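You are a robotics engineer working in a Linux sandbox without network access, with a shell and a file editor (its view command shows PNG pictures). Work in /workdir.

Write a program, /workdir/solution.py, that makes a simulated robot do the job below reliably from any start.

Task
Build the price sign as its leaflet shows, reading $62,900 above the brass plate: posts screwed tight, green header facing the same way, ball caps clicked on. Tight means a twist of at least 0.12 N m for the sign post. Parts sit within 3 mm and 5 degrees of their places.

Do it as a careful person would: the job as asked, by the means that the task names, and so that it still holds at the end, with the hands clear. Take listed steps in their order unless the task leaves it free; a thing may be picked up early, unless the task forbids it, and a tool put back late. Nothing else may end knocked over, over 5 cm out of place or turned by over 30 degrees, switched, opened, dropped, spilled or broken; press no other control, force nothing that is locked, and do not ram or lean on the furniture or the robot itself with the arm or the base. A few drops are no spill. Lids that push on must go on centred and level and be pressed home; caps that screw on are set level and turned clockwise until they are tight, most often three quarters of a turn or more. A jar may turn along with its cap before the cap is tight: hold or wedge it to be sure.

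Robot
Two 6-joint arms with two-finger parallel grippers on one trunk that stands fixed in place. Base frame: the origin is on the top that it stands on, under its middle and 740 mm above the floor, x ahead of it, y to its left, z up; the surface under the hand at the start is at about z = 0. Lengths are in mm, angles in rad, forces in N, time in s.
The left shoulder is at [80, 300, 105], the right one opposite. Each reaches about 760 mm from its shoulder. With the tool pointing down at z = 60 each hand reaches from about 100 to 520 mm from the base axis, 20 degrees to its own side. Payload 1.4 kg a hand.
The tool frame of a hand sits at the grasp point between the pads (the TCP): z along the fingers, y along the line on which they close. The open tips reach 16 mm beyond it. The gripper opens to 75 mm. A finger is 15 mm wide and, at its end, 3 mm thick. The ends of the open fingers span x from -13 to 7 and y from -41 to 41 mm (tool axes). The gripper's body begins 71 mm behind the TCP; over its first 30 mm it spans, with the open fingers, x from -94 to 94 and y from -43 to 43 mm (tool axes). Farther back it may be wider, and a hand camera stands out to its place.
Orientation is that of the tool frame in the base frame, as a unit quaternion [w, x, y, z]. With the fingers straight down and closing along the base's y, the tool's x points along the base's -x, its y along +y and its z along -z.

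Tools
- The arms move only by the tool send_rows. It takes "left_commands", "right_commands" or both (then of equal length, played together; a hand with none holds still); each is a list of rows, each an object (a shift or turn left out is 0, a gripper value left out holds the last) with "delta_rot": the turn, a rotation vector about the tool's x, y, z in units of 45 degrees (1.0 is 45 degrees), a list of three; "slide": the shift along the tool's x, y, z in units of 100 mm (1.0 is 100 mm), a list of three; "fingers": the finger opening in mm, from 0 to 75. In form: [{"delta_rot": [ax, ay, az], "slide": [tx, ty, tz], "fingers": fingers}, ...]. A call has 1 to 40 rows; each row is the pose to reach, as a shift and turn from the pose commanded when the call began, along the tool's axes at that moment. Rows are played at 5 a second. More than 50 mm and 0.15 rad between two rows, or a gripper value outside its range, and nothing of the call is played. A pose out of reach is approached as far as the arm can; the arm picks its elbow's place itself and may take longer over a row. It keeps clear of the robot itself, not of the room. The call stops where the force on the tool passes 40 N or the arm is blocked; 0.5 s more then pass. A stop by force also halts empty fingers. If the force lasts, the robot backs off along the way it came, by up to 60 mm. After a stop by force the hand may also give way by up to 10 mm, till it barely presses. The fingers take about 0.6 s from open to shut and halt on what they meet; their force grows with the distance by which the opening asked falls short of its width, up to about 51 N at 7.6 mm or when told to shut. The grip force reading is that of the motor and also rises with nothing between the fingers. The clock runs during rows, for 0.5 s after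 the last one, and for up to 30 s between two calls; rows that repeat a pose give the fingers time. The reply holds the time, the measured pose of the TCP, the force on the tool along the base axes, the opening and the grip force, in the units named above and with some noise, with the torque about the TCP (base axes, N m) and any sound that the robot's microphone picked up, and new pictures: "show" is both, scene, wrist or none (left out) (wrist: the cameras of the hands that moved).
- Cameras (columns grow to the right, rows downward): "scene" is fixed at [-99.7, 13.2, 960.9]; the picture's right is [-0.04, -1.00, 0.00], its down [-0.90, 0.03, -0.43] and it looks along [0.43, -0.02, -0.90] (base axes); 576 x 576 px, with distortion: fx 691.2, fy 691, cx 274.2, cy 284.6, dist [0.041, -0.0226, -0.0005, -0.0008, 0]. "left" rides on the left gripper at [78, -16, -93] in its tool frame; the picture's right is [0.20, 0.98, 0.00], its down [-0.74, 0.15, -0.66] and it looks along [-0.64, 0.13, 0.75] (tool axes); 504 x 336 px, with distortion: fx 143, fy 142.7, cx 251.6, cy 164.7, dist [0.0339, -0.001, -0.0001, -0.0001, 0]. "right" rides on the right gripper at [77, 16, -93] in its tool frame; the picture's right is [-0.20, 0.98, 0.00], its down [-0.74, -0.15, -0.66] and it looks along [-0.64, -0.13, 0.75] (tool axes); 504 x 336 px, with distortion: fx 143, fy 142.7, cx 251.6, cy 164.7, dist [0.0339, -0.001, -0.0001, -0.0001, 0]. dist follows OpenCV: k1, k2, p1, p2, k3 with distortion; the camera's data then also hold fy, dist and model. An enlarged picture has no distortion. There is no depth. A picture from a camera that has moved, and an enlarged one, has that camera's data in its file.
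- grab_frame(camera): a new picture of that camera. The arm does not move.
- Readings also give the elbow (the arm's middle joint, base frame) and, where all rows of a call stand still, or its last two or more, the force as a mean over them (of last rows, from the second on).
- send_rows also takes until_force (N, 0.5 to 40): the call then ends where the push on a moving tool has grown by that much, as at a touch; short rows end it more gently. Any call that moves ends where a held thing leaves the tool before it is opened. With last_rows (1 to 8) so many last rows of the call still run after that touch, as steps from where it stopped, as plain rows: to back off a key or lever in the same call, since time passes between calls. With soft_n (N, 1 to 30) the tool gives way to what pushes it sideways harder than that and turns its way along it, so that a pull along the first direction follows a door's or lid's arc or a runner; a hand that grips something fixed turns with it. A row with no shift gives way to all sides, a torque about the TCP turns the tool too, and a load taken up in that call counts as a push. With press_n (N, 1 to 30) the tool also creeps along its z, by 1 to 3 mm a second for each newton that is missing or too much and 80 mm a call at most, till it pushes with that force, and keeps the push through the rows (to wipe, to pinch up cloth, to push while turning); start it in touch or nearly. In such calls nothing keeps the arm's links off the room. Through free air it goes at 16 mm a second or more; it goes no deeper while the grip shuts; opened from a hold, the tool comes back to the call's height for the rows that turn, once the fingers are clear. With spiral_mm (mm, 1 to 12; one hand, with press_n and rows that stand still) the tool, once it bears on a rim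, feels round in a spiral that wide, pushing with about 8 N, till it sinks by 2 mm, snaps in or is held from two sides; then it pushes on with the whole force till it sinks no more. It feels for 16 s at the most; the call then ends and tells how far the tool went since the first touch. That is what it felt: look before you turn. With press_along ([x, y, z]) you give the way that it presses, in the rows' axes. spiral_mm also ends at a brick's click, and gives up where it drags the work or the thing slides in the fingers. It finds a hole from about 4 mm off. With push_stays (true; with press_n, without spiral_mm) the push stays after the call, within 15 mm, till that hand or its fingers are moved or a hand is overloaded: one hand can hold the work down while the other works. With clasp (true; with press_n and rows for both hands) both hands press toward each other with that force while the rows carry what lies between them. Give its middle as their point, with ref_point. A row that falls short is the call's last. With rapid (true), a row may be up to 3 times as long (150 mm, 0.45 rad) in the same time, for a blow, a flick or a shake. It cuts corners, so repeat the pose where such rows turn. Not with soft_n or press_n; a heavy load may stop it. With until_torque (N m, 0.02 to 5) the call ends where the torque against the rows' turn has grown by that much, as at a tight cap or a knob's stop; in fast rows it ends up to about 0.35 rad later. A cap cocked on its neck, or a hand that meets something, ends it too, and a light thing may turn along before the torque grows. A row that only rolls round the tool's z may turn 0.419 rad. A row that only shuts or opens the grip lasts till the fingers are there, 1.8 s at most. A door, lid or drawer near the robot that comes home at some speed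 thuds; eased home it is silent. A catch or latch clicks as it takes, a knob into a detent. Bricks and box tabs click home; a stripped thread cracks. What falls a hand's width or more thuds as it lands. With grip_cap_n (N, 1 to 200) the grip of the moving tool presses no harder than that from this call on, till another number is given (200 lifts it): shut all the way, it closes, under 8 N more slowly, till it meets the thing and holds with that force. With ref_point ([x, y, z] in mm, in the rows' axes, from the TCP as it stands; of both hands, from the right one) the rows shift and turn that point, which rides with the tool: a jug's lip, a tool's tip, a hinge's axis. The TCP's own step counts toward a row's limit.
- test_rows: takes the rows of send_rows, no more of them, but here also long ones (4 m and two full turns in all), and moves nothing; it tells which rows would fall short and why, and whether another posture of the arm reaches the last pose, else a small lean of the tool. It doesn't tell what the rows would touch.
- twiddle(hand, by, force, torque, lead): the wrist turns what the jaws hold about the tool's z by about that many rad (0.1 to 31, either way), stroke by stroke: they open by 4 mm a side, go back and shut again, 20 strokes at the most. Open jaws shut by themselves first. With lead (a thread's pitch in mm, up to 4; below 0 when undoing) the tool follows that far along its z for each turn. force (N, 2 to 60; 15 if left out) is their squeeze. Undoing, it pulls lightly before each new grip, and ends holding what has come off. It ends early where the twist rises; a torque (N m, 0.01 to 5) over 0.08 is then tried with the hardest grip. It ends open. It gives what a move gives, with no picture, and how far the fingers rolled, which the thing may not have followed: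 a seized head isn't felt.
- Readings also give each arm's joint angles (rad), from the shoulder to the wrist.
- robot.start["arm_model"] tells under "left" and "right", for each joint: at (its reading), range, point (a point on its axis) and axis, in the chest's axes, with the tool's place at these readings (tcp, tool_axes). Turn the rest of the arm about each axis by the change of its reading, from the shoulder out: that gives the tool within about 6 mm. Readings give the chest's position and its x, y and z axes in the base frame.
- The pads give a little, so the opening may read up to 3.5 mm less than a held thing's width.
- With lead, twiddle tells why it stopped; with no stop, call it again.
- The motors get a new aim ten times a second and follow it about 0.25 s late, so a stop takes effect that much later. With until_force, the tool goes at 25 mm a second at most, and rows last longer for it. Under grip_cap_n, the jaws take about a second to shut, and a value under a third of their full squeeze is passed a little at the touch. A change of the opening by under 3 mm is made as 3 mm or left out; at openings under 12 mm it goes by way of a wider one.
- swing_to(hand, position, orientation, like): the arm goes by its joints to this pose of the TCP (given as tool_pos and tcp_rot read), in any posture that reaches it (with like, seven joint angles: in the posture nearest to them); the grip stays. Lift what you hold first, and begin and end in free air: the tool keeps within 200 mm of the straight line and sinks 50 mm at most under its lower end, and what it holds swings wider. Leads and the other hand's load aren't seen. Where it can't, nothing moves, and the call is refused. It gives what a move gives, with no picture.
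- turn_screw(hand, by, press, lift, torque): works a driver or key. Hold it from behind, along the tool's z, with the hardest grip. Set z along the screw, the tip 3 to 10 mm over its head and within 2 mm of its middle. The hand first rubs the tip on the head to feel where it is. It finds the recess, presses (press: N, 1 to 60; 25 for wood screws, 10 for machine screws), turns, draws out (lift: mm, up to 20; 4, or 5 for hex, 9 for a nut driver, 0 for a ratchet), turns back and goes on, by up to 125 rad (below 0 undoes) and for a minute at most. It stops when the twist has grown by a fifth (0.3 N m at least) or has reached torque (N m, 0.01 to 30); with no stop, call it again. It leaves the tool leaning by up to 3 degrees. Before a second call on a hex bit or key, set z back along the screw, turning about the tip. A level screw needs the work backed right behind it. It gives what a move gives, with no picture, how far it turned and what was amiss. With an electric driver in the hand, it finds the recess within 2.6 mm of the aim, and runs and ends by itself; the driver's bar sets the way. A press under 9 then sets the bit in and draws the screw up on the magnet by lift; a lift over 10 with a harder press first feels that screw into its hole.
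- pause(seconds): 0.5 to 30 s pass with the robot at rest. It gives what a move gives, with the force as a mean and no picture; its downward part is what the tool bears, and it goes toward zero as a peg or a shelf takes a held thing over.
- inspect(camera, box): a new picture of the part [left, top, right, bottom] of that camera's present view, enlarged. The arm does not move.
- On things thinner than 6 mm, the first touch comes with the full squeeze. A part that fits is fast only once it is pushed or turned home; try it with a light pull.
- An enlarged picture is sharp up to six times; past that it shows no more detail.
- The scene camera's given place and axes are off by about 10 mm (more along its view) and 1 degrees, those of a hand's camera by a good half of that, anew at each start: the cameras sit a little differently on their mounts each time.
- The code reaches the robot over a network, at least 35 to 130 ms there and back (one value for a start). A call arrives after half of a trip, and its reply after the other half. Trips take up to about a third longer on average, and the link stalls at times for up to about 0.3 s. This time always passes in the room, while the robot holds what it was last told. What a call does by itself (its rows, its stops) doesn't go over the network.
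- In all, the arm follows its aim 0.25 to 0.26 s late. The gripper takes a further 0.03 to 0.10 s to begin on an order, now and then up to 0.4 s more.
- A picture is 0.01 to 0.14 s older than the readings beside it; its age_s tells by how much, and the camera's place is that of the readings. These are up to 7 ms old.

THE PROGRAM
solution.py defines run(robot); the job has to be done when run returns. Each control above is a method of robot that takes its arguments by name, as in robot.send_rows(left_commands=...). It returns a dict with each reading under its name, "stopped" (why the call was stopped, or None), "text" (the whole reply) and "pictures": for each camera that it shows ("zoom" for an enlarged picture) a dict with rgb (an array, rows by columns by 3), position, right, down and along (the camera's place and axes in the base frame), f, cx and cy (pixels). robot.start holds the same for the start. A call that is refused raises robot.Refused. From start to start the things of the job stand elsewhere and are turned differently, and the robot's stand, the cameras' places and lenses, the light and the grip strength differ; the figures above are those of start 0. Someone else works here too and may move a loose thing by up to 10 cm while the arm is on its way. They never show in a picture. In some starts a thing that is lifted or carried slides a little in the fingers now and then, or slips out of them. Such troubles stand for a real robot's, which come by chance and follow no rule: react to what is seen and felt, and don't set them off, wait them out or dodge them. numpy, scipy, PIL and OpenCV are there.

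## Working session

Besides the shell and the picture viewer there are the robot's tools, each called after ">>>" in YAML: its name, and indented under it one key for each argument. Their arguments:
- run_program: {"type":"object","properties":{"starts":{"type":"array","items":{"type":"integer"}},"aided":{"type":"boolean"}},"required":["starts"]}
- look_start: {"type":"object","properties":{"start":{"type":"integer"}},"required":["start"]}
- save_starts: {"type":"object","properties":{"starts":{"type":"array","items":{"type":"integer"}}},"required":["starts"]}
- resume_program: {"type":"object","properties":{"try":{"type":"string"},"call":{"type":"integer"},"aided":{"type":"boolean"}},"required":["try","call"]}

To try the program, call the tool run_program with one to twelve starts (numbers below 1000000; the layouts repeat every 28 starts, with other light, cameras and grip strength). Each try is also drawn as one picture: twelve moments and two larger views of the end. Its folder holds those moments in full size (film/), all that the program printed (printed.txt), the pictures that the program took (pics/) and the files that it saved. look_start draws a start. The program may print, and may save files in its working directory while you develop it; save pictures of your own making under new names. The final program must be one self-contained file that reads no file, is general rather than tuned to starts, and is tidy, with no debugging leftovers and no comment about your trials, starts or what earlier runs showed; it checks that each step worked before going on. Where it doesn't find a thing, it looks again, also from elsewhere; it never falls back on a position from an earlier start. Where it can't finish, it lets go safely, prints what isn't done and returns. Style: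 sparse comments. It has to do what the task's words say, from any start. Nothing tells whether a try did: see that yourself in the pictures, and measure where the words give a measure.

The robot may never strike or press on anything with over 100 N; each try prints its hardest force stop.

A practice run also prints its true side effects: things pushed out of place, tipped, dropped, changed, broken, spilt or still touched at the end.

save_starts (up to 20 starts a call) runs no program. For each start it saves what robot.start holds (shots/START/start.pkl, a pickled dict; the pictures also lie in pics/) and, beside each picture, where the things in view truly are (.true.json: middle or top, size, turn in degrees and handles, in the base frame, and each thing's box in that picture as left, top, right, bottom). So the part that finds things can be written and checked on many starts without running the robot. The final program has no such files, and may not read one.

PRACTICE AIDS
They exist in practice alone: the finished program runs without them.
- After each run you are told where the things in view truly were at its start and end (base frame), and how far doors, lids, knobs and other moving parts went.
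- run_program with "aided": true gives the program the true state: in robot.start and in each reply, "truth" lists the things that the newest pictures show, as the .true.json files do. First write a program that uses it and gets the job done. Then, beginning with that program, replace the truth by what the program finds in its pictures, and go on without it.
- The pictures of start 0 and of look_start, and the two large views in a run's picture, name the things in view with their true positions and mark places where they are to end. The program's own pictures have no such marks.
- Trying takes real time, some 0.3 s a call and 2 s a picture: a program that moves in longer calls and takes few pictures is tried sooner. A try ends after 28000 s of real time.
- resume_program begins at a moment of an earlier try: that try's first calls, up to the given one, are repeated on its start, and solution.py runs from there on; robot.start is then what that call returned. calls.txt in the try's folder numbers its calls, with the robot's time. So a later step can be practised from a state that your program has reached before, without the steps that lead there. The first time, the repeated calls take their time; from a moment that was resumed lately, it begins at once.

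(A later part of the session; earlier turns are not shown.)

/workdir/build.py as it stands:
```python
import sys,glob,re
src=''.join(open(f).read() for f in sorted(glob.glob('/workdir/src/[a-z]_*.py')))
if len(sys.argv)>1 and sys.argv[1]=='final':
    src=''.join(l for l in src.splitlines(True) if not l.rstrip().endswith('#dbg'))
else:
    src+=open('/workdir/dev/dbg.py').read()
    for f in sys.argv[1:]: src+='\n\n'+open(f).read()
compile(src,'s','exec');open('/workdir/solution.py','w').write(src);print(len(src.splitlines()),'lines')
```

```bash
cd /workdir; cat src/h_plan.py src/i_job.py
```

```text
# ---------------------------------------------------------------- planning

Site = namedtuple("Site", "anchor rel entry grasps", defaults=[None])
Hold = namedtuple("Hold", "cost spin above out")


def level_spins(kind, T, grasp, step=15):
    """The turns of a round part about its axis that leave the closing line level and the fingers pointing down."""
    spins = np.array([turn(Z, angle) for angle in np.arange(0, 360 if kind.round else 1, step) * DEG])
    tools = T @ spins @ grasp.pose
    return spins[(np.abs(tools[:, 2, 1]) < 0.15) & (tools[:, 2, 2] < -0.05)]


class Planner:
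    """Chooses hands, grasps, viewpoints and routes that keep clear of everything."""

    def __init__(self, bench):
        self.bench, self.dice = bench, np.random.default_rng(0)

    def gaps(self, pts, ignore=()):
        """How far points are from the located things and from the sides of the job's area."""
        things = [thing for thing in self.bench.located() if thing not in ignore]
        across = [thing.pose[1, 3] for thing in self.bench.located()]
        side = np.minimum(max(420, max(across) + 80) - pts[:, 1], pts[:, 1] - min(-420, min(across) - 80))
        gaps = np.minimum(np.maximum(side, pts[:, 2] - 75), np.maximum(side + 110, pts[:, 2] - 170))
        for thing in things:
            gaps = np.minimum(gaps, thing.shape.distance(apply(inv(thing.pose), pts)))
        return gaps

    def room(self, arm, q, gap, ignore=(), other_q=None):
        """The least clearance of an arm and of what it holds, for each row of joint angles."""
        centres, radii = arm.balls(q, gap)
        own = arm.own_room(q, centres[:, radii < 45], radii[radii < 45])
        if arm.held and arm.held not in ignore:
            T = arm.chain.forward(q)[0] @ arm.held.rel
            centres = np.concatenate([centres, arm.held.shape.skin @ T[:, :3, :3].transpose(0, 2, 1) + T[:, None, :3, 3]], 1)
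            radii = np.r_[radii, np.zeros(len(arm.held.shape.skin))]
        pts = centres.reshape(-1, 3)
        gaps = np.minimum(self.gaps(pts, [arm.held, *ignore]), pts[:, 2])
        other = self.bench.other(arm)
        balls, sizes = other.balls(other.q if other_q is None else other_q, other.gap)
        column = other.chain.points[0] * [(1, 1, 1), (1, 1, 0.3)]
        balls, sizes = np.r_[balls[sizes > 8], column], np.r_[sizes[sizes > 8], 50, 50]
        gaps = np.minimum(gaps, (cdist(pts, balls) - sizes).min(1))
        return np.minimum(2 * own, (gaps.reshape(len(q), -1) - radii).min(1))

    def way_out(self, thing, T, entry):
        """Two shifts from a pose: up and out of its seat, then to where the thing can be carried off."""
        for height, aside in itertools.product(entry + np.arange(16, 100, 12), (0, -24, 24)):
            offset = height * Z + aside * unit(T[:3, 1] * (1, 1, 0))
            if self.gaps(apply(T, thing.shape.skin) + offset, [thing]).min() >= 13:
                break
        return height * Z, offset

    @staticmethod
    def strain(arm, tools):
        """Joint angles for tool poses, and a cost that grows toward the joints' limits and with the reach."""
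        q = arm.chain.inverse(tools)
        margin, reach = arm.margin(q), norm(tools[..., :2, 3] - arm.chain.points[0, :2], axis=-1)
        cost = (2 * ramp(-margin, -0.25, 0) ** 2 + 4 * ramp(reach, 350, 750) ** 2 + 4 * ramp(-reach, -260, -60) ** 2
                + 0.5 * (q[..., 5] / 2) ** 2 + 0.5 * (q[..., 4] - np.pi / 2) ** 2)
        for barred in arm.barred:
            cost = np.where(np.abs(q - barred).max(-1) < 0.2, np.inf, cost)
        return q, np.where(margin > 0.04, cost, np.inf)

    def holds(self, thing, T, entry, allowed=None, askew=False):
        """For each arm and grasp, the cheapest way to hold a thing at T and to lift it from there.

        A lying cap may be approached askew: it swings into line as the fingers close on its ball.
        """
        found, out, top = {}, self.way_out(thing, T, entry), apply(T, thing.shape.pts)[:, 2].max()
        for arm, (k, grasp) in itertools.product(self.bench.arms, enumerate(thing.kind.grasps)):
            spins = level_spins(thing.kind, T, grasp)
            if not len(spins) or (allowed and k not in allowed):
                continue
            slants = np.array([0, -16, 16, -32, 32] if askew and thing.kind is CAP and T[2, 2] < 0.5 else [0]) * DEG
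            swings = [shift(z=BALL) @ turn(T[2, :3], slant) @ shift(z=-BALL) for slant in slants]
            spins, slants = np.concatenate([swing @ spins for swing in swings]), np.repeat(slants, len(spins))
            tools = T @ spins @ grasp.pose
            above = (top + 28 - tools[0, 2, 3]) * Z
            q, cost = self.strain(arm, np.array([shift(*offset) for offset in (0 * Z, *out, above)]) @ tools[:, None])
            cost = grasp.cost + cost.max(1) + 8 * np.abs(slants)
            rows = np.flatnonzero(np.isfinite(cost))
            if not len(rows):
                continue
            room = self.room(arm, q[rows].reshape(-1, 6), grasp.width + OPENING, [thing], self.bench.other(arm).rest)
            room = room.reshape(-1, 4)
            cost[rows] += np.where((room > [1, 3, 6, 6]).all(1), 3 * ramp(-room[:, 1:].min(1), -25, 0) ** 2, np.inf)
            best = cost.argmin()
            if np.isfinite(cost[best]):
                found[arm, k] = Hold(cost[best], spins[best], above, out)
        return found

    def relays(self, thing, starts, ends):
        """Sites where a thing held in one of the ways starts can be set down and be taken in one of the ways ends."""
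        bench, kind, sites = self.bench, thing.kind, []
        if kind is TILE:
            taken = [tile.rel[0, 3] for tile in bench.tiles if tile.parent is bench.rack and tile is not thing]
            sites = [(0, Site(bench.rack, rack_slot(k), 11)) for k in range(8)
                     if all(abs(rack_slot(k)[0, 3] - x) > 20 for x in taken)]
        places = np.array([shift(x, y) for x in range(120, 481, 30) for y in range(-330, 331, 30)])
        wanted, rated = (25 if kind is HEADER else 60), []
        for rest, yaws in kind.rests if kind is CAP else kind.rests[:1]:
            for yaw in np.arange(0, 360 if len(yaws) > 1 else 1, 15 if kind is HEADER else 30) * DEG:
                stance = turn(Z, yaw) @ rest
                skin = apply(stance, thing.shape.skin[::3])
                free = self.gaps((places[:, None, :3, 3] + skin).reshape(-1, 3), [thing]).reshape(len(places), -1).min(1)
                spots, costs = places[free > 14] @ stance, {}
                for arm, k in {*starts, *ends}:
                    tools = spots[:, None] @ level_spins(kind, stance, kind.grasps[k], 45) @ kind.grasps[k].pose
                    costs[arm, k] = kind.grasps[k].cost + self.strain(arm, tools)[1].min(1, initial=np.inf)
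                total = (np.min([starts[key] + costs[key] for key in starts], 0) + 3 * ramp(-free[free > 14], -wanted, 0)
                         + np.min([ends[key].cost + costs[key] for key in ends], 0))
                rated += [(total[k], 3 * ramp(-free[free > 14][k], -wanted, 0), spots[k]) for k in np.argsort(total)[:3]]
        rated.sort(key=lambda entry: entry[0])
        return sites + [(cramped + 3 * (kind is TILE), Site(bench.belief, T, 0)) for _, cramped, T in rated[:16]]

    def onward(self, thing, site, starts):
        """The cheapest of the given holds to go on with, and the site and hold that it leads to next."""
        def at(site):
            return self.holds(thing, site.anchor.pose @ site.rel, site.entry, site.grasps)

        ends = at(site)
        plans = [(starts[key] + ends[key].cost, key, site, ends[key]) for key in starts if key in ends]
        if starts and ends and min((plan[0] for plan in plans), default=np.inf) > 6 + min(starts.values()):
            for extra, relay in self.relays(thing, starts, ends):
                there = at(relay)
                rest = min((there[key].cost + ends[key].cost for key in there if key in ends), default=np.inf)
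                plans += [(starts[key] + there[key].cost + rest + extra + 3, key, relay, there[key])
                          for key in starts if key in there]
        return min((plan for plan in plans if np.isfinite(plan[0])), key=lambda plan: plan[0], default=None)

    def raised(self, arm, q, height):
        """Joint angles that lift the hand; it leans outward where it has to."""
        T = arm.chain.forward(q)[0]
        across = unit(np.cross(T[:3, 3] - arm.chain.points[0], Z))
        tries = arm.chain.inverse(np.array([pose(rot(across * lean) @ T[:3, :3], T[:3, 3] + height * Z)
                                            for lean in np.arange(0, 70, 8) * DEG]))
        return next((q for q, margin in zip(tries, arm.margin(tries)) if margin > 0.04), q)

    def route(self, arm, goal, gap, margin=22):
        """Joint angles that lead clear to the goal."""
        start = arm.q
        ends = self.room(arm, np.array([start, goal]), gap)

        def rate(path):
            q = np.vstack([np.linspace(a, b, int(np.abs(b - a).max() / 0.04) + 2) for a, b in zip(path, path[1:])])
            T = arm.chain.forward(q)[0]
            steps = norm(np.diff(T[:, :3, 3], axis=0), axis=1) + 40 * norm(np.diff(q, axis=0), axis=1)
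            way = np.r_[0, np.cumsum(steps)]
            need = np.minimum(margin, np.minimum(ends[0] + 0.12 * way, ends[1] + 0.12 * way[::-1]) - 2.5)
            room = self.room(arm, q, gap)
            risk = 3 * ramp(-room, -50, 0) + 2 * ramp(-T[:, 2, 3], -170, -90)
            return max(0, (need - room).max()), steps @ (1 + risk[1:])

        lifts = [[self.raised(arm, q, max(least, level - arm.chain.forward(q)[0][2, 3])) for q in (start, goal)]
                 for least, level in ((0, 130), (25, 170), (50, 210), (90, 260))]
        paths = [[start, goal]] + [[start, *pair, goal] for pair in lifts]
        rated = [(rate(path), path) for path in paths]
        for _ in range(80):
            if min(score for score, _ in rated)[0] == 0:
                break
            a, b = lifts[self.dice.integers(4)]
            via = self.raised(arm, (a + b) / 2 + self.dice.normal(0, 0.35, 6), self.dice.uniform(0, 120))
            if arm.margin(via) > 0.04:
                rated.append((rate([start, a, via, b, goal]), [start, a, via, b, goal]))
        (lack, _), path = min(rated, key=lambda entry: entry[0])
        log("  route", len(path), "lack", round(lack, 1), "ends", ends.round(1))  #dbg
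        if lack > max(8, min(margin, *ends) - 4):
            raise Trouble("there is no clear way for the arm")
        return path

    def vantage(self, arm, pts, facing=Z, near=130, margin=40, but=()):
        """Joint angles from which the hand's camera sees points well, from the side that they face."""
        middle, count = pts.mean(0), 4000
        away = unit(self.dice.normal(size=(count, 3)) + Z + facing)
        eye = middle + away * self.dice.uniform(near, near + 200, (count, 1))
        right = unit(np.cross(away, self.dice.normal(size=(count, 3))))
        cameras = np.tile(np.eye(4), (count, 1, 1))
        cameras[:, :3] = np.stack([right, np.cross(-away, right), -away, eye], -1)
        cameras = cameras @ turn(X, -22 * DEG)
        seen = (pts - eye[:, None]) @ cameras[:, :3, :3]
        x, y = (seen[..., :2] / np.maximum(seen[..., 2:], 1)).transpose(2, 0, 1)
        q = arm.chain.inverse(cameras @ inv(arm.camera.rel))
        good = ((np.abs(x) < 1.3) & (y > -0.95) & (y < -0.08)).all(1) & (away @ facing > 0.3) & (arm.margin(q) > 0.1)
        cost = norm(eye - middle, axis=1) / np.maximum(away @ facing, 0.01) ** 0.7 + 25 * norm(q - arm.q, axis=1)
        best = np.flatnonzero(good)[np.argsort(cost[good])][:150]
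        for k in best[self.room(arm, q[best], arm.gap) > margin] if len(best) else ():
            if not self.bench.hidden(eye[k], pts, [arm, *arm.fingers.values(), *but]).any() and arm.reaches(q[k]):
                return q[k]
        return None


# ---------------------------------------------------------------- looking and handling

class Hands:
    """Looking, picking up and setting down."""

    def __init__(self, robot):
        self.bench = Bench(robot)
        self.planner = Planner(self.bench)

    def travel(self, arm, goal, fingers=None, margin=22, **options):
        path = self.planner.route(arm, goal, max(arm.gap, fingers or 0), margin)
        reply = arm.follow(path, fingers=fingers, **options)
        if reply["stopped"]:
            raise Trouble(f"the {arm.name} arm was stopped: {reply['stopped']}")
        return reply

    def go(self, arm, T, step=12, **options):
        reply = arm.move(T, step, **options)
        log("  err", (arm.pose - T)[:3, 3].round(2), (rotvec(inv(T) @ arm.pose) / DEG).round(2))  #dbg
        if reply["stopped"]:
            raise Trouble(f"the {arm.name} hand was stopped: {reply['stopped']}")
        if fell_short(reply) and norm((arm.pose - T)[:3, 3]) > 3:
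            arm.barred.append(arm.chain.inverse(T))
            raise Trouble(f"the {arm.name} arm fell short")

    def park(self, arm):
        if np.abs(arm.q - arm.rest).max() > 0.15:
            self.travel(arm, arm.rest)

    def wake(self):
        """Find each hand camera's place from its view of the fingers, and clear the scene camera's view."""
        for arm in self.bench.arms:
            self.look_at_fingers(arm)
            arm.follow([arm.q, self.planner.raised(arm, arm.q, 45), self.planner.raised(arm, arm.q, 130), arm.rest])

    def look_at_fingers(self, arm):
        fingers = list(arm.fingers.values())
        self.bench.observe([self.bench.zoom(arm.camera, np.vstack([f.points() for f in fingers]), border=1.4)], fingers)

    def look(self, arm, things, pts=None, reply=None):
        """Update things with the hand's camera, in a zoom on pts or in the whole view; tells which are amiss."""
        bench = self.bench
        pic = bench.shoot(arm.camera, reply) if pts is None else bench.zoom(arm.camera, pts, most=3)
        shares = bench.check([pic], things, [bench.plinth, bench.rack])
        return pic, [thing for thing in things if shares.get(thing, 1) < SEEN]

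    def view(self, arm, things, pts, facing, but=()):
        """Go to where the hand's camera sees points from the side that they face, and take a close picture."""
        self.park(self.bench.other(arm))
        q = self.planner.vantage(arm, pts, facing, but=[*things, *but])
        if q is None:
            return None
        self.look(arm, [], reply=self.travel(arm, q, 55, margin=40, show="wrist"))
        return self.look(arm, things, pts)[0]

    def arms_for(self, pts):
        return sorted(self.bench.arms, key=lambda arm: norm(arm.chain.points[0] - pts.mean(0)))

    def survey(self):
        """Bring the places of all things up to date: from the scene camera, and from the hands where that fails."""
        bench = self.bench
        for arm in bench.arms:
            self.park(arm)
        pic = bench.shoot(bench.scene)
        bench.forget_moved(pic)
        bench.search(pic)
        snap([pic], bench.located(), bench)  #dbg
        for y, x in itertools.product((330, 110, -110, -330), (160, 400)):
            if all(thing.located for thing in bench.things[1:]):
                return
            pts = np.array([x, y, 20.]) + 70 * np.array([X, Y, -X, -Y])
            arm = self.arms_for(pts)[0]
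            self.park(bench.other(arm))
            q = self.planner.vantage(arm, pts, near=200, margin=90, but=bench.things)
            if q is not None:
                bench.search(self.look(arm, [], reply=self.travel(arm, q, margin=90, show="wrist"))[0])

    def read_tiles(self, tiles):
        """Read tiles that stand or lie together, from either side."""
        for side in (1, -1):
            tiles = [tile for tile in tiles if tile.sign is None]
            if not tiles:
                return
            pts = np.vstack([apply(tile.pose, [(x, 0, z) for x in (-21, 21) for z in (14, 66)]) for tile in tiles])
            facing = -side * tiles[0].pose[:3, 1]
            for arm in self.arms_for(pts) if facing[2] > -0.5 else ():
                if pic := self.view(arm, [], pts, facing, self.bench.tiles):
                    for tile in tiles:
                        self.bench.read_tile(pic, tile)
                    self.look_at_fingers(arm)
                    break

    def find_plate(self):
        """Make the plinth's front the side that bears the brass plate."""
        bench, plinth = self.bench, self.bench.plinth

        def plate():
            return apply(plinth.pose, [(x, -36, z) for x in (-50, 50) for z in (4, 24)])

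        if bench.shows_plate(bench.zoom(bench.scene, plate())):
            return
        for _ in range(2):
            plinth.redefine(turn(Z, np.pi))
            for arm in self.arms_for(plate()):
                pic = self.view(arm, [plinth], plate(), -plinth.pose[:3, 1])
                if pic and bench.shows_plate(pic):
                    return
        raise Trouble("the brass plate was not found")

    def pick(self, thing, arm, k, hold):
        bench, grasp = self.bench, thing.kind.grasps[k]
        log("PICK", thing.name, thing.sign, arm.name, k, thing.pose[:3, 3].round(1))  #dbg

        def goal(offset=0 * Z):
            return shift(*offset) @ thing.pose @ hold.spin @ grasp.pose

        reply = self.travel(arm, arm.chain.inverse(goal(hold.above)), grasp.width + OPENING, show="wrist")
        if thing.parent is bench.belief:
            thing.loosen(on_table(1, 30 / thing.shape.radius))
        amiss = self.look(arm, [thing], reply=reply)[1]
        self.go(arm, goal(hold.above))
        if self.look(arm, [thing], thing.points())[1] and amiss:
            raise Trouble(f"the {thing.name} is not where it was")
        self.go(arm, goal(), 8, until_force=15)
        self.look(arm, [thing], thing.points())
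        self.go(arm, goal())
        arm.grip(0, grip_cap_n=200)
        if not grasp.width - 4.5 < arm.gap < grasp.width + 2:
            arm.grip(grasp.width + OPENING)
            raise Trouble(f"the fingers did not close on the {thing.name}")
        thing.attach(arm, squeezed(inv(arm.pose) @ thing.pose @ hold.spin, grasp), GRIPPED, 0 * Z)
        arm.held, thing.grasp, start = thing, k, arm.pose
        self.go(arm, shift(*hold.out[0]) @ start, 8)
        if hold.out[1][:2].any():
            self.go(arm, shift(*hold.out[1]) @ start)

    def put(self, arm, site, hold, fit):
        bench, thing = self.bench, arm.held
        log("PUT", thing.name, arm.name, (site.anchor.pose @ site.rel)[:3, 3].round(1))  #dbg
        watched = [thing] + [site.anchor] * (site.anchor is not bench.belief)

        def goal(offset=0 * Z):
            return shift(*offset) @ site.anchor.pose @ site.rel @ hold.spin @ inv(thing.rel)

        def look():
            return self.look(arm, watched, np.r_[thing.points(), apply(site.anchor.pose @ site.rel, thing.shape.pts)])[1]

        amiss = self.look(arm, watched, reply=self.travel(arm, arm.chain.inverse(goal(hold.out[1])), show="wrist"))[1]
        self.go(arm, goal(hold.out[1]))
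        if hold.out[1][:2].any():
            self.go(arm, goal(hold.out[0]))
        if site.anchor in look() and site.anchor in amiss:
            raise Trouble(f"the {site.anchor.name} is not where it was")
        for attempt in range(3):
            for height in (8, 3.5):
                self.go(arm, goal((site.entry + height) * Z), hold=1)
                look()
            seated = fit(arm, goal, site)
            if site.anchor is not bench.belief:
                site.anchor.loosen(on_table(1, 0.3))
            if seated:
                break
            self.go(arm, shift(z=site.entry + 10 - height_over(arm, goal)) @ arm.pose, 6)
            thing.loosen(SLIDING / 2)
            look()
        else:
            raise Trouble(f"the {thing.name} would not go into its place")
        if arm.held:
            look()
            log("  rel", untwist(inv(site.anchor.pose @ site.rel @ hold.spin) @ thing.pose).round(2))  #dbg
            thing.attach(site.anchor, site.rel @ hold.spin, on_table(1.5, 2) if site.anchor is bench.belief else IN_SLOT)
            arm.held = None
        arm.grip(thing.kind.grasps[thing.grasp].width + OPENING)
        self.go(arm, shift(*hold.above) @ arm.pose)
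        self.look(arm, watched, thing.points())

    def lower(self, arm, goal, site, slack=3.5, force=10):
        """Lower the held thing, feeling for the opening if it stops short; tells whether it went down."""
        arm.move(goal(-1.5 * Z), step=2.5, until_force=6)
        if height_over(arm, goal) > slack:
            arm.press(force, **({"spiral_mm": 4} if site.entry else {}))
        if arm.gap < 2:
            raise Trouble(f"the {arm.held.name} slipped from the fingers")
        return height_over(arm, goal) <= slack

    def bring(self, thing, site, fit):
        """Take a thing to a site, setting it down and taking it anew on the way where the arm needs that."""
        bench, planner = self.bench, self.planner
        for _ in range(12):
            if thing.parent in bench.arms:
                holds, starts = {}, {(thing.parent, thing.grasp): 0}
            else:
                holds = planner.holds(thing, thing.pose, 0 if thing.parent is bench.belief else 12, askew=True)
                starts = {key: hold.cost for key, hold in holds.items()}
            plan = planner.onward(thing, site, starts)
            if plan is None:
                break
            _, (arm, k), stop, hold = plan
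            self.park(bench.other(arm))
            places = [stop.anchor.pose @ stop.rel @ hold.spin] + [thing.pose @ holds[arm, k].spin for _ in holds and [0]]
            blocked = [q for q in arm.chain.inverse(np.array(places) @ thing.kind.grasps[k].pose) if not arm.reaches(q)]
            arm.barred += blocked
            if blocked:
                log("BARRED", blocked)  #dbg
                continue
            if holds:
                self.pick(thing, arm, k, holds[arm, k])
            self.put(arm, stop, hold, fit if stop is site else self.lower)
            if stop is site:
                return
        raise Trouble(f"no way was found to bring the {thing.name} to its place")

    def back_off(self):
        """Note what has left the fingers and lift the hands clear."""
        for arm in self.bench.arms:
            if arm.held and arm.gap < arm.held.kind.grasps[arm.held.grasp].width - 4.5:
                log("DROPPED", arm.held.name)  #dbg
                arm.held.parent = arm.held.sign = None
                arm.held = None
            if arm.pose[2, 3] < 150:
                arm.follow([arm.q, self.planner.raised(arm, arm.q, 35)])


def height_over(arm, goal):
    log("  left", (arm.pose - goal())[:3, 3].round(2))  #dbg
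    return (arm.pose - goal())[2, 3]


def squeezed(rel, grasp):
    """A part's pose in the tool once the pads have centred it and laid it along themselves."""
    wanted = inv(grasp.pose)
    off = untwist(rel @ inv(wanted))
    return twist(off * [1, 0, 1, 0, 1, 0]) @ wanted


# ---------------------------------------------------------------- the job

class Job(Hands):
    def roll_range(self, arm, gap):
        """How far the hand can roll back and on without meeting anything."""
        limits = []
        for sense in (-1, 1):
            angles = sense * np.arange(0, 4.2, 0.1)
            q = arm.chain.inverse(np.array([arm.pose @ turn(Z, angle) for angle in angles]))
            free = (arm.margin(q) > 0.05) & (self.planner.room(arm, q, gap, self.bench.posts) > 0)
            limits.append(angles[max(0, np.argmin(np.r_[free, False]) - 1)])
        return limits

    def screw(self, arm, goal, site):
        """Set the post on its stud and turn it, stroke by stroke, until it is tight."""
        if not self.lower(arm, goal, site, slack=8.5):
            return False
        post, plinth, turned = arm.held, site.anchor, 0
        post.attach(plinth, site.rel @ shift(z=4), doubts(0.3, 0.3, 1.5, 0.5, 0.5, 0))
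        arm.held = None
        for _ in range(14):
            arm.grip(0, grip_cap_n=12)
            before = arm.read_q[5]
            arm.roll(self.roll_range(arm, 20)[1], 0.3, until_torque=0.1)
            turned += abs(arm.read_q[5] - before)
            arm.grip(32)
            arm.roll(self.roll_range(arm, 32)[0], 0.38)
            plinth.loosen(on_table(1, 0.3))
            post.loosen(doubts(0, 0, 1, 0, 0, 0))
            self.look(arm, [post, plinth], np.r_[post.points(), apply(post.pose, 45 * np.array([X, Y, -X, -Y]))])
            axis = plinth.pose @ site.rel @ shift(z=71) @ DOWN
            self.go(arm, axis @ turn(Z, yaw_of(inv(axis) @ arm.pose)), hold=1)
            arm.grip(0, grip_cap_n=200)
            before = arm.read_q[5]
            reply = arm.roll(0.5, 0.04, until_torque=0.2)
            turned += abs(arm.read_q[5] - before)
            log("  STROKE", round(turned, 2), round(arm.read_q[5] - before, 2), (post.rel - site.rel)[:3, 3].round(2))  #dbg
            if reply["stopped"]:
                return True
        raise Trouble("the post did not get tight")

    def click(self, arm, goal, site):
        return self.lower(arm, goal, site, slack=2, force=25)

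    def steps(self):
        """The leaflet's steps: a name, the parts that can serve, their site and how they are fitted."""
        bench, plinth = self.bench, self.bench.plinth
        ends = (("left", -STUD_X), ("right", STUD_X))
        for k, sign in enumerate(PRICE):
            yield f"tile {k + 1} ({sign})", bench.tiles, sign, Site(plinth, plinth_slot(k), PLINTH_TOP - SLOT_FLOOR), self.lower
        for name, x in ends:
            yield f"{name} post", bench.posts, None, Site(plinth, shift(x, 0, PLINTH_TOP), 12, [0]), self.screw
        yield "header", [bench.header], None, Site(plinth, shift(z=PLINTH_TOP + POST_SHOULDER), 24), self.lower
        for name, x in ends:
            yield f"{name} cap", bench.caps, None, Site(plinth, shift(x, 0, PLINTH_TOP + POST_SHOULDER + BAR), 12), self.click

    def choose(self, parts, sign, site):
        free = [part for part in parts if part.located and part.sign == sign and part.parent is not site.anchor]
        if not free:
            raise Trouble("the part was not found")
        place = (site.anchor.pose @ site.rel)[:3, 3]
        return min(free, key=lambda part: (part.parent not in self.bench.arms, norm(part.pose[:3, 3] - place)))

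    def build(self, skip=0):
        bench = self.bench
        self.wake()
        self.survey()
        self.find_plate()
        self.read_tiles(bench.tiles[:4])
        self.read_tiles(bench.tiles[4:])
        log("SIGNS", [tile.sign for tile in bench.tiles])  #dbg
        for name, parts, sign, site, fit in list(self.steps())[skip:]:
            for attempt in range(3):
                try:
                    log("STEP", name, attempt)  #dbg
                    if attempt:
                        self.back_off()
                        self.survey()
                    self.bring(self.choose(parts, sign, site), site, fit)
                    break
                except Trouble as trouble:
                    log("TROUBLE", trouble)  #dbg
                    print(name, trouble)
            else:
                break
        self.back_off()
        for arm in bench.arms:
            self.park(arm)
```

```bash
cd /workdir; cat dev/dbg.py dev/q5.py dev/fake.py lg.sh; timeout 560 python3 dev/fake.py "range(0,28,2)" 2>&1 | tail -40
```

```text
import pickle, time, traceback
np.set_printoptions(precision=2, suppress=True, linewidth=200)
_LOG = []
_N = [0]


def log(*a):
    with open("log.txt", "a") as f:
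        print(*a, file=f)


def snap(pictures, things, bench):
    for pic in pictures:
        im = (255 * (np.clip(pic.rgb, 0, 255) / 255) ** .7).astype('u1')[..., ::-1].copy()
        C = inv(pic.pose)
        for t in things:
            T = C @ t.pose
            for m, p, _, o in t.shape.contours(inv(T)[:3, 3], 2.):
                q = apply(T, p); q = q[q[:, 2] > 5]
                u = pic.project(q).round().astype(int)
                u = u[(u >= 0).all(1) & (u[:, 0] < im.shape[1]) & (u[:, 1] < im.shape[0])]; im[u[:, 1], u[:, 0]] = (255, 255, 0)
        cv2.putText(im, str(_N[0]), (3, 16), 0, .55, (0, 255, 255), 2)
        cv2.imwrite("s%03d.jpg" % _N[0], im, [cv2.IMWRITE_JPEG_QUALITY, 92]); log("  snap", _N[0], pic.camera.name); _N[0] += 1


class Recorder:
    def __init__(self, robot):
        self.robot, self.start, self.Refused, self.n = robot, robot.start, robot.Refused, 0
        self.file = open("rec.pkl", "wb"); pickle.dump(robot.start, self.file)

    def __getattr__(self, name):
        def call(**kw):
            self.n += 1
            try:
                r = getattr(self.robot, name)(**kw)
            except self.robot.Refused as e:
                pickle.dump((name, kw, str(e)), self.file); log("REFUSED", name, e); raise
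            pickle.dump((name, kw, r), self.file); self.file.flush()
            if name not in ("inspect", "grab_frame"):
                text = r["text"]
                extra = [l for l in text.split("\n") if not l.startswith(("left_", "right_", "clock", "chest"))]
                log("   #%d" % self.n, name, " ".join(extra)[:400])
            return r
        return call
def run(robot):
    try:
        Job(Recorder(robot)).build(SKIP)
    except Exception:
        traceback.print_exc()
exec(open('/workdir/dev/lib.py').read())
import traceback
class Fake:
    class Refused(Exception): pass
    def __init__(s,n):
        s.start=pickle.load(open(f'/workdir/shots/{n}/start.pkl','rb'));s.r={k:v for k,v in s.start.items() if k.startswith(('left_','right_'))}
        s.T={a:readpose(s.start,a) for a in('left','right')};s.ch={a:Chain(s.start,a) for a in s.T};s.t=0;s.hard=0;s.width=0
    def test_rows(s,**k): return {'text':'ok'}
    def send_rows(s,**k):
        a='left' if 'left_commands' in k else 'right';rows=k[a+'_commands'];assert 1<=len(rows)<=40,len(rows)
        P=np.eye(4)
        for r in rows:
            D=pose(rot(np.array(r['delta_rot'])*np.pi/4),np.array(r['slide'])*100)
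            v=rotvec(inv(P)@D);pure=norm(D[:3,3])<1e-9 and norm(v[:2])<1e-9
            assert norm(D[:3,3]-P[:3,3])<50 and norm(v)<(0.419 if pure else 0.15),(D,P,v);P=D
            q=s.ch[a].inverse(s.T[a]@D);assert s.ch[a].margin(q)>-0.01,('limit',q)
        s.T[a]=s.T[a]@D;s.t+=len(rows)/5+.6;st=None
        if 'fingers' in r: s.r[a+'_finger_gap']=max(r['fingers'],s.width)if r['fingers']==0 else r['fingers']
        if k.get('until_torque',0)>.15:
            s.hard+=1
            if s.hard%5==0: st='torque'
        s.r[a+'_tool_pos']=s.T[a][:3,3];s.r[a+'_tcp_rot']=np.roll(Rotation.from_matrix(s.T[a][:3,:3]).as_quat(),1);s.r[a+'_joint angles']=np.insert(q,2,0)
        return dict(s.r,stopped=st,text='',pictures={},clock=s.t)
def place(b,n):
    tr=truth(n);g=lambda nm:[t for t in tr if t['name']==nm]
    F=lambda t:flat(*t['centre'][:2],t['yaw']*DEG)
    b.plinth.attach(b.belief,F(g('sign plinth')[0]),0);b.header.attach(b.belief,F(g('sign header')[0]),0)
    d=g('dollar tile')[0];b.rack.attach(b.belief,F(d)@shift(26),0)
    for t,o in zip(b.posts,g('sign post')): t.attach(b.belief,F(o),0)
    for t,o in zip(b.caps,g('ball cap')):
        T=turn(Z,CAPYAW(o))@CAP.rests[0][0];T=shift(*(np.r_[o['centre'][:2],0]-apply(T,CAP.shape.centre)*[1,1,0]))@T;t.attach(b.belief,T,0)
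    h=g('sign header')[0];yaw=h['yaw']*DEG;yaw=yaw if np.sin(yaw)<0 else yaw+np.pi
    b.leaflet.attach(b.belief,flat(*h['centre'][:2],yaw)@shift(100,85),0)
    for t,c in zip(b.tiles,'095$2036'): t.sign=None;t.true=c
    assert all(t.located for t in b.things),[t.name for t in b.things if not t.located]
def simulate(n,seed=0):
    global CAPYAW
    rng=np.random.default_rng(n+100*seed);CAPYAW=lambda o:rng.uniform(0,6.3)
    R=Fake(n);J=Job(R);b=J.bench;place(b,n);ev=[]
    b.shoot=lambda c,r=None:c.lens;b.zoom=lambda c,*a,**k:c.lens;b.observe=lambda *a,**k:{};b.search=b.forget_moved=lambda p:None
    b.read_tile=lambda p,t:setattr(t,'sign',t.true)
    truey=b.plinth.pose[:3,1].copy()
    if b.plinth.pose[1,0]>0: b.plinth.redefine(turn(Z,np.pi))
    b.shows_plate=lambda p:b.plinth.pose[:3,1]@truey>0
    pick=J.pick
    def p2(t,arm,k,h): R.width=t.kind.grasps[k].width;ev.append(f'{t.name[0]}{arm.name[0].upper()}{k}');pick(t,arm,k,h)
    J.pick=p2
    t0=time.time()
    try: J.build()
    except Exception as e: print(n,'EXC',repr(e)[:200],traceback.format_exc().split('\n')[-5:-3] if not isinstance(e,Trouble) else '')
    print(n,' '.join(ev),'sim',round(R.t),'cpu',round(time.time()-t0),flush=True)
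    return J
if __name__=='__main__':
    for n in eval(sys.argv[1]): simulate(n)
#!/bin/bash
# lg.sh run from-pattern nlines
f=$(ls -d /workdir/runs/$1*|head -1)/log.txt
sed -E "s/(right|left) joints allow[^]]*\]//g; s/; the commanded pose (now lies|is now)[^0-9]*//; s/stopped in row ([0-9]+) \((left|right) hand\): /STOP\1 /; s/the force on the tool changed by as much as was asked/force/; s/'press_along': \[[^]]*\]//" $f | grep -vE "^   #[0-9]+ send_rows *$|  route|  snap" | awk -v pat="$2" -v k=${4:-1} '$0~pat{c++} c>=k' | head -${3:-60} | cut -c1-220
0 tL1 tR5 tR6 tL1 tR6 tL3 pL0 pR0 hR10 cL5 cR13 cR6 sim 508 cpu 7
2 tL1 tR6 tR6 tL0 tR5 tL1 pL0 pR0 hL3 cL12 cL8 cR14 cR8 sim 530 cpu 9
4 tL1 tR6 tR6 tL1 tR6 tL3 pL0 pR0 hR10 cL8 cR5 sim 482 cpu 6
6 tL1 tR5 tR6 tL3 tR6 tL1 tR6 pL0 pR0 hL5 cR8 cL6 sim 559 cpu 8
header there is no clear way for the arm
8 tR6 tR0 tR5 tR8 tR0 tR5 tR0 tL5 pR0 pL0 hR10 hL10 cR10 cL8 sim 611 cpu 13
10 tL1 tR6 tR6 tL0 tR5 tL1 pL0 pR0 hL2 hL3 cL10 cR8 sim 509 cpu 7
12 tR6 tR0 tR6 tR0 tL5 tL5 tR6 tR1 pR0 pL0 hL9 hL10 cR8 cL16 cL4 sim 581 cpu 10
14 tL1 tR5 tL1 tL1 tR5 tL3 pL0 pR0 hL3 cL8 cR9 cL6 sim 521 cpu 9
16 tR6 tR6 tR6 tL0 tL1 tR5 pL0 pR0 hR7 hR10 cL5 cR13 cR4 sim 516 cpu 9
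18 tR6 tR5 tR5 tL1 tL1 tR5 pL0 pR0 hR7 hR10 cL5 cR14 cL4 sim 524 cpu 8
right cap no way was found to bring the cap to its place
right cap no way was found to bring the cap to its place
right cap no way was found to bring the cap to its place
20 tR6 tR5 tR5 tL1 tR5 tL3 pL1 pL0 pR0 hR10 cL6 sim 477 cpu 6
22 tR6 tR6 tR6 tL0 tR5 tL3 pL0 pR0 hR3 hR10 cL13 cL4 cR16 cR4 sim 539 cpu 10
left post no way was found to bring the post to its place
left post no way was found to bring the post to its place
left post no way was found to bring the post to its place
24 tR5 tR0 tR0 tR2 tR6 tR0 tR6 tR0 tR0 sim 318 cpu 7
26 tR5 tR5 tR5 tL1 tR5 tL3 pL0 pR0 hR10 cL5 cR6 sim 470 cpu 5
```

View /workdir/start0/pics/000_scene.png

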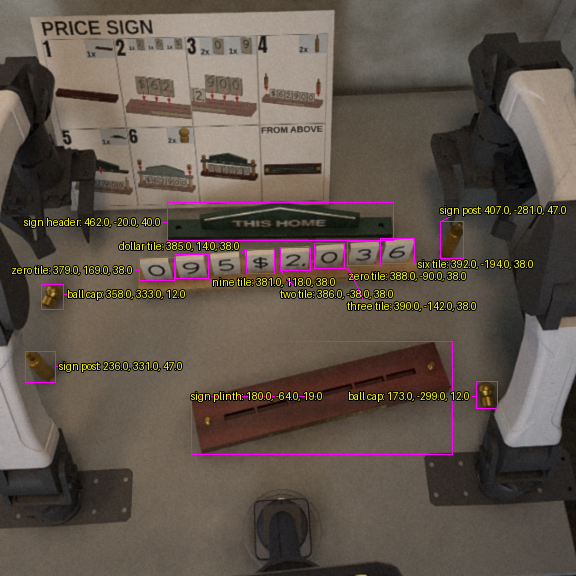

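```bash
cd /workdir; echo "SKIP=6" > dev/skip.py; python3 build.py dev/q5.py dev/skip.py
```

```text
1741 lines
```

>>> run_program:
  starts: [7,1,10]

```text
start 7: the program ran to its end; ended at 444 s after 256 calls; force stops 0; side effects: sign ball2 is still touched; picture: runs/015_start7/film.png
truly, at the start (base frame, mm): sign plinth middle [233.0, -5.0, 19.0], turned -86.0 degrees; zero tile middle [342.0, 165.0, 38.0], turned -88.0 degrees; nine tile middle [344.0, 113.0, 38.0], turned -88.0 degrees; dollar tile middle [348.0, 9.0, 38.0], turned -88.0 degrees; two tile middle [349.0, -43.0, 38.0], turned -88.0 degrees; zero tile middle [351.0, -95.0, 38.0], turned -88.0 degrees; six tile middle [355.0, -198.0, 38.0], turned -88.0 degrees; sign header middle [428.0, -29.0, 40.0], turned -90.0 degrees; sign post middle [260.0, 276.0, 47.0], turned -59.0 degrees; sign post middle [419.0, -241.0, 47.0], turned -101.0 degrees; ball cap middle [101.0, 75.0, 12.0], turned -91.0 degrees; ball cap middle [407.0, -299.0, 12.0], turned 150.0 degrees; three tile middle [353.0, -147.0, 38.0], turned -88.0 degrees; light bulb middle [420.0, 462.0, 38.0], turned -90.0 degrees; light bulb middle [420.0, 510.0, 38.0], turned -90.0 degrees; bulb block middle [420.0, 510.0, 9.0], turned -90.0 degrees
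truly, at the end (base frame, mm): sign plinth middle [238.0, -9.0, 19.0], turned -84.0 degrees; zero tile middle [342.0, 165.0, 38.0], turned -88.0 degrees; nine tile middle [344.0, 113.0, 38.0], turned -88.0 degrees; dollar tile middle [348.0, 9.0, 38.0], turned -88.0 degrees; two tile middle [349.0, -43.0, 38.0], turned -88.0 degrees; zero tile middle [351.0, -95.0, 38.0], turned -88.0 degrees; six tile middle [355.0, -198.0, 38.0], turned -88.0 degrees; sign header middle [238.0, -9.0, 136.0], turned -84.0 degrees; sign post middle [222.0, 153.0, 73.0], turned -89.0 degrees; sign post middle [255.0, -170.0, 73.0], turned -11.0 degrees; ball cap middle [222.0, 153.0, 127.0], turned 99.0 degrees; ball cap middle [166.0, -546.0, 249.0], turned 86.0 degrees; reflector middle [285.0, 485.0, 20.0], turned -90.0 degrees; bulb block middle [420.0, 510.0, 9.0], turned -90.0 degrees
right cap the cap would not go into its place
right cap the right arm fell short
right cap the right arm fell short

start 1: the program ran to its end; ended at 41 s after 23 calls; force stops 0; side effects: none; picture: runs/015_start1/film.png
truly, at the start (base frame, mm): sign plinth middle [197.0, 20.0, 19.0], turned 96.0 degrees; zero tile middle [372.0, 190.0, 38.0], turned -87.0 degrees; nine tile middle [375.0, 138.0, 38.0], turned -87.0 degrees; dollar tile middle [380.0, 34.0, 38.0], turned -87.0 degrees; two tile middle [383.0, -18.0, 38.0], turned -87.0 degrees; zero tile middle [385.0, -70.0, 38.0], turned -87.0 degrees; six tile middle [391.0, -173.0, 38.0], turned -87.0 degrees; sign header middle [452.0, 5.0, 40.0], turned -90.0 degrees; sign post middle [286.0, 195.0, 47.0], turned -65.0 degrees; sign post middle [399.0, -250.0, 47.0], turned -106.0 degrees; ball cap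 middle [506.0, 197.0, 12.0], turned -91.0 degrees; ball cap middle [293.0, -59.0, 12.0], turned -166.0 degrees; light bulb middle [420.0, 462.0, 38.0], turned -90.0 degrees; three tile middle [388.0, -121.0, 38.0], turned -87.0 degrees; five tile middle [377.0, 86.0, 38.0], turned -87.0 degrees; light bulb middle [420.0, 510.0, 38.0], turned -90.0 degrees
truly, at the end (base frame, mm): sign plinth middle [197.0, 20.0, 19.0], turned 96.0 degrees; zero tile middle [372.0, 190.0, 38.0], turned -87.0 degrees; nine tile middle [375.0, 138.0, 38.0], turned -87.0 degrees; dollar tile middle [380.0, 34.0, 38.0], turned -87.0 degrees; two tile middle [383.0, -18.0, 38.0], turned -87.0 degrees; zero tile middle [385.0, -70.0, 38.0], turned -87.0 degrees; six tile middle [391.0, -173.0, 38.0], turned -87.0 degrees; sign header middle [452.0, 5.0, 40.0], turned -90.0 degrees; sign post middle [286.0, 195.0, 47.0], turned -65.0 degrees; sign post middle [399.0, -250.0, 47.0], turned -106.0 degrees; ball cap middle [506.0, 197.0, 12.0], turned -91.0 degrees; ball cap middle [293.0, -59.0, 12.0], turned -166.0 degrees; reflector middle [285.0, 485.0, 20.0], turned -90.0 degrees; light bulb middle [420.0, 462.0, 38.0], turned -90.0 degrees; bulb block middle [420.0, 510.0, 9.0], turned -90.0 degrees
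Traceback (most recent call last):
  File "solution.py", line 1736, in run
    Job(Recorder(robot)).build(SKIP)
    ~~~~~~~~~~~~~~~~~~~~~~~~~~^^^^^^
  File "solution.py", line 1665, in build
    self.find_plate()
    ~~~~~~~~~~~~~~~^^
  File "solution.py", line 1470, in find_plate
    raise Trouble("the brass plate was not found")
<run_path>.Trouble: the brass plate was not found

start 10: the program ran to its end; ended at 51 s after 25 calls; force stops 0; side effects: none; picture: runs/015_start10/film.png
truly, at the start (base frame, mm): sign plinth middle [251.0, 39.0, 19.0], turned -90.0 degrees; zero tile middle [394.0, 174.0, 38.0], turned -97.0 degrees; nine tile middle [388.0, 123.0, 38.0], turned -97.0 degrees; dollar tile middle [375.0, 20.0, 38.0], turned -97.0 degrees; two tile middle [369.0, -32.0, 38.0], turned -97.0 degrees; zero tile middle [363.0, -84.0, 38.0], turned -97.0 degrees; six tile middle [350.0, -187.0, 38.0], turned -97.0 degrees; sign header middle [459.0, 40.0, 40.0], turned 89.0 degrees; sign post middle [362.0, 253.0, 47.0], turned -121.0 degrees; sign post middle [301.0, -310.0, 47.0], turned -58.0 degrees; ball cap middle [127.0, 63.0, 12.0], turned 92.0 degrees; ball cap middle [483.0, -292.0, 12.0], turned -117.0 degrees; light bulb middle [420.0, 462.0, 38.0], turned -90.0 degrees; three tile middle [356.0, -135.0, 38.0], turned -97.0 degrees; light bulb middle [420.0, 510.0, 38.0], turned -90.0 degrees; five tile middle [382.0, 71.0, 38.0], turned -97.0 degrees
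truly, at the end (base frame, mm): sign plinth middle [251.0, 39.0, 19.0], turned -90.0 degrees; zero tile middle [394.0, 174.0, 38.0], turned -97.0 degrees; nine tile middle [388.0, 123.0, 38.0], turned -97.0 degrees; dollar tile middle [375.0, 20.0, 38.0], turned -97.0 degrees; two tile middle [369.0, -32.0, 38.0], turned -97.0 degrees; zero tile middle [363.0, -84.0, 38.0], turned -97.0 degrees; six tile middle [350.0, -187.0, 38.0], turned -97.0 degrees; sign header middle [459.0, 40.0, 40.0], turned 89.0 degrees; sign post middle [362.0, 253.0, 47.0], turned -121.0 degrees; sign post middle [301.0, -310.0, 47.0], turned -58.0 degrees; ball cap middle [127.0, 63.0, 12.0], turned 92.0 degrees; ball cap middle [483.0, -292.0, 12.0], turned -117.0 degrees; reflector middle [285.0, 485.0, 20.0], turned -90.0 degrees; light bulb middle [420.0, 462.0, 38.0], turned -90.0 degrees; bulb block middle [420.0, 510.0, 9.0], turned -90.0 degrees
Traceback (most recent call last):
  File "solution.py", line 1736, in run
    Job(Recorder(robot)).build(SKIP)
    ~~~~~~~~~~~~~~~~~~~~~~~~~~^^^^^^
  File "solution.py", line 1665, in build
    self.find_plate()
    ~~~~~~~~~~~~~~~^^
  File "solution.py", line 1470, in find_plate
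    raise Trouble("the brass plate was not found")
<run_path>.Trouble: the brass plate was not found
```

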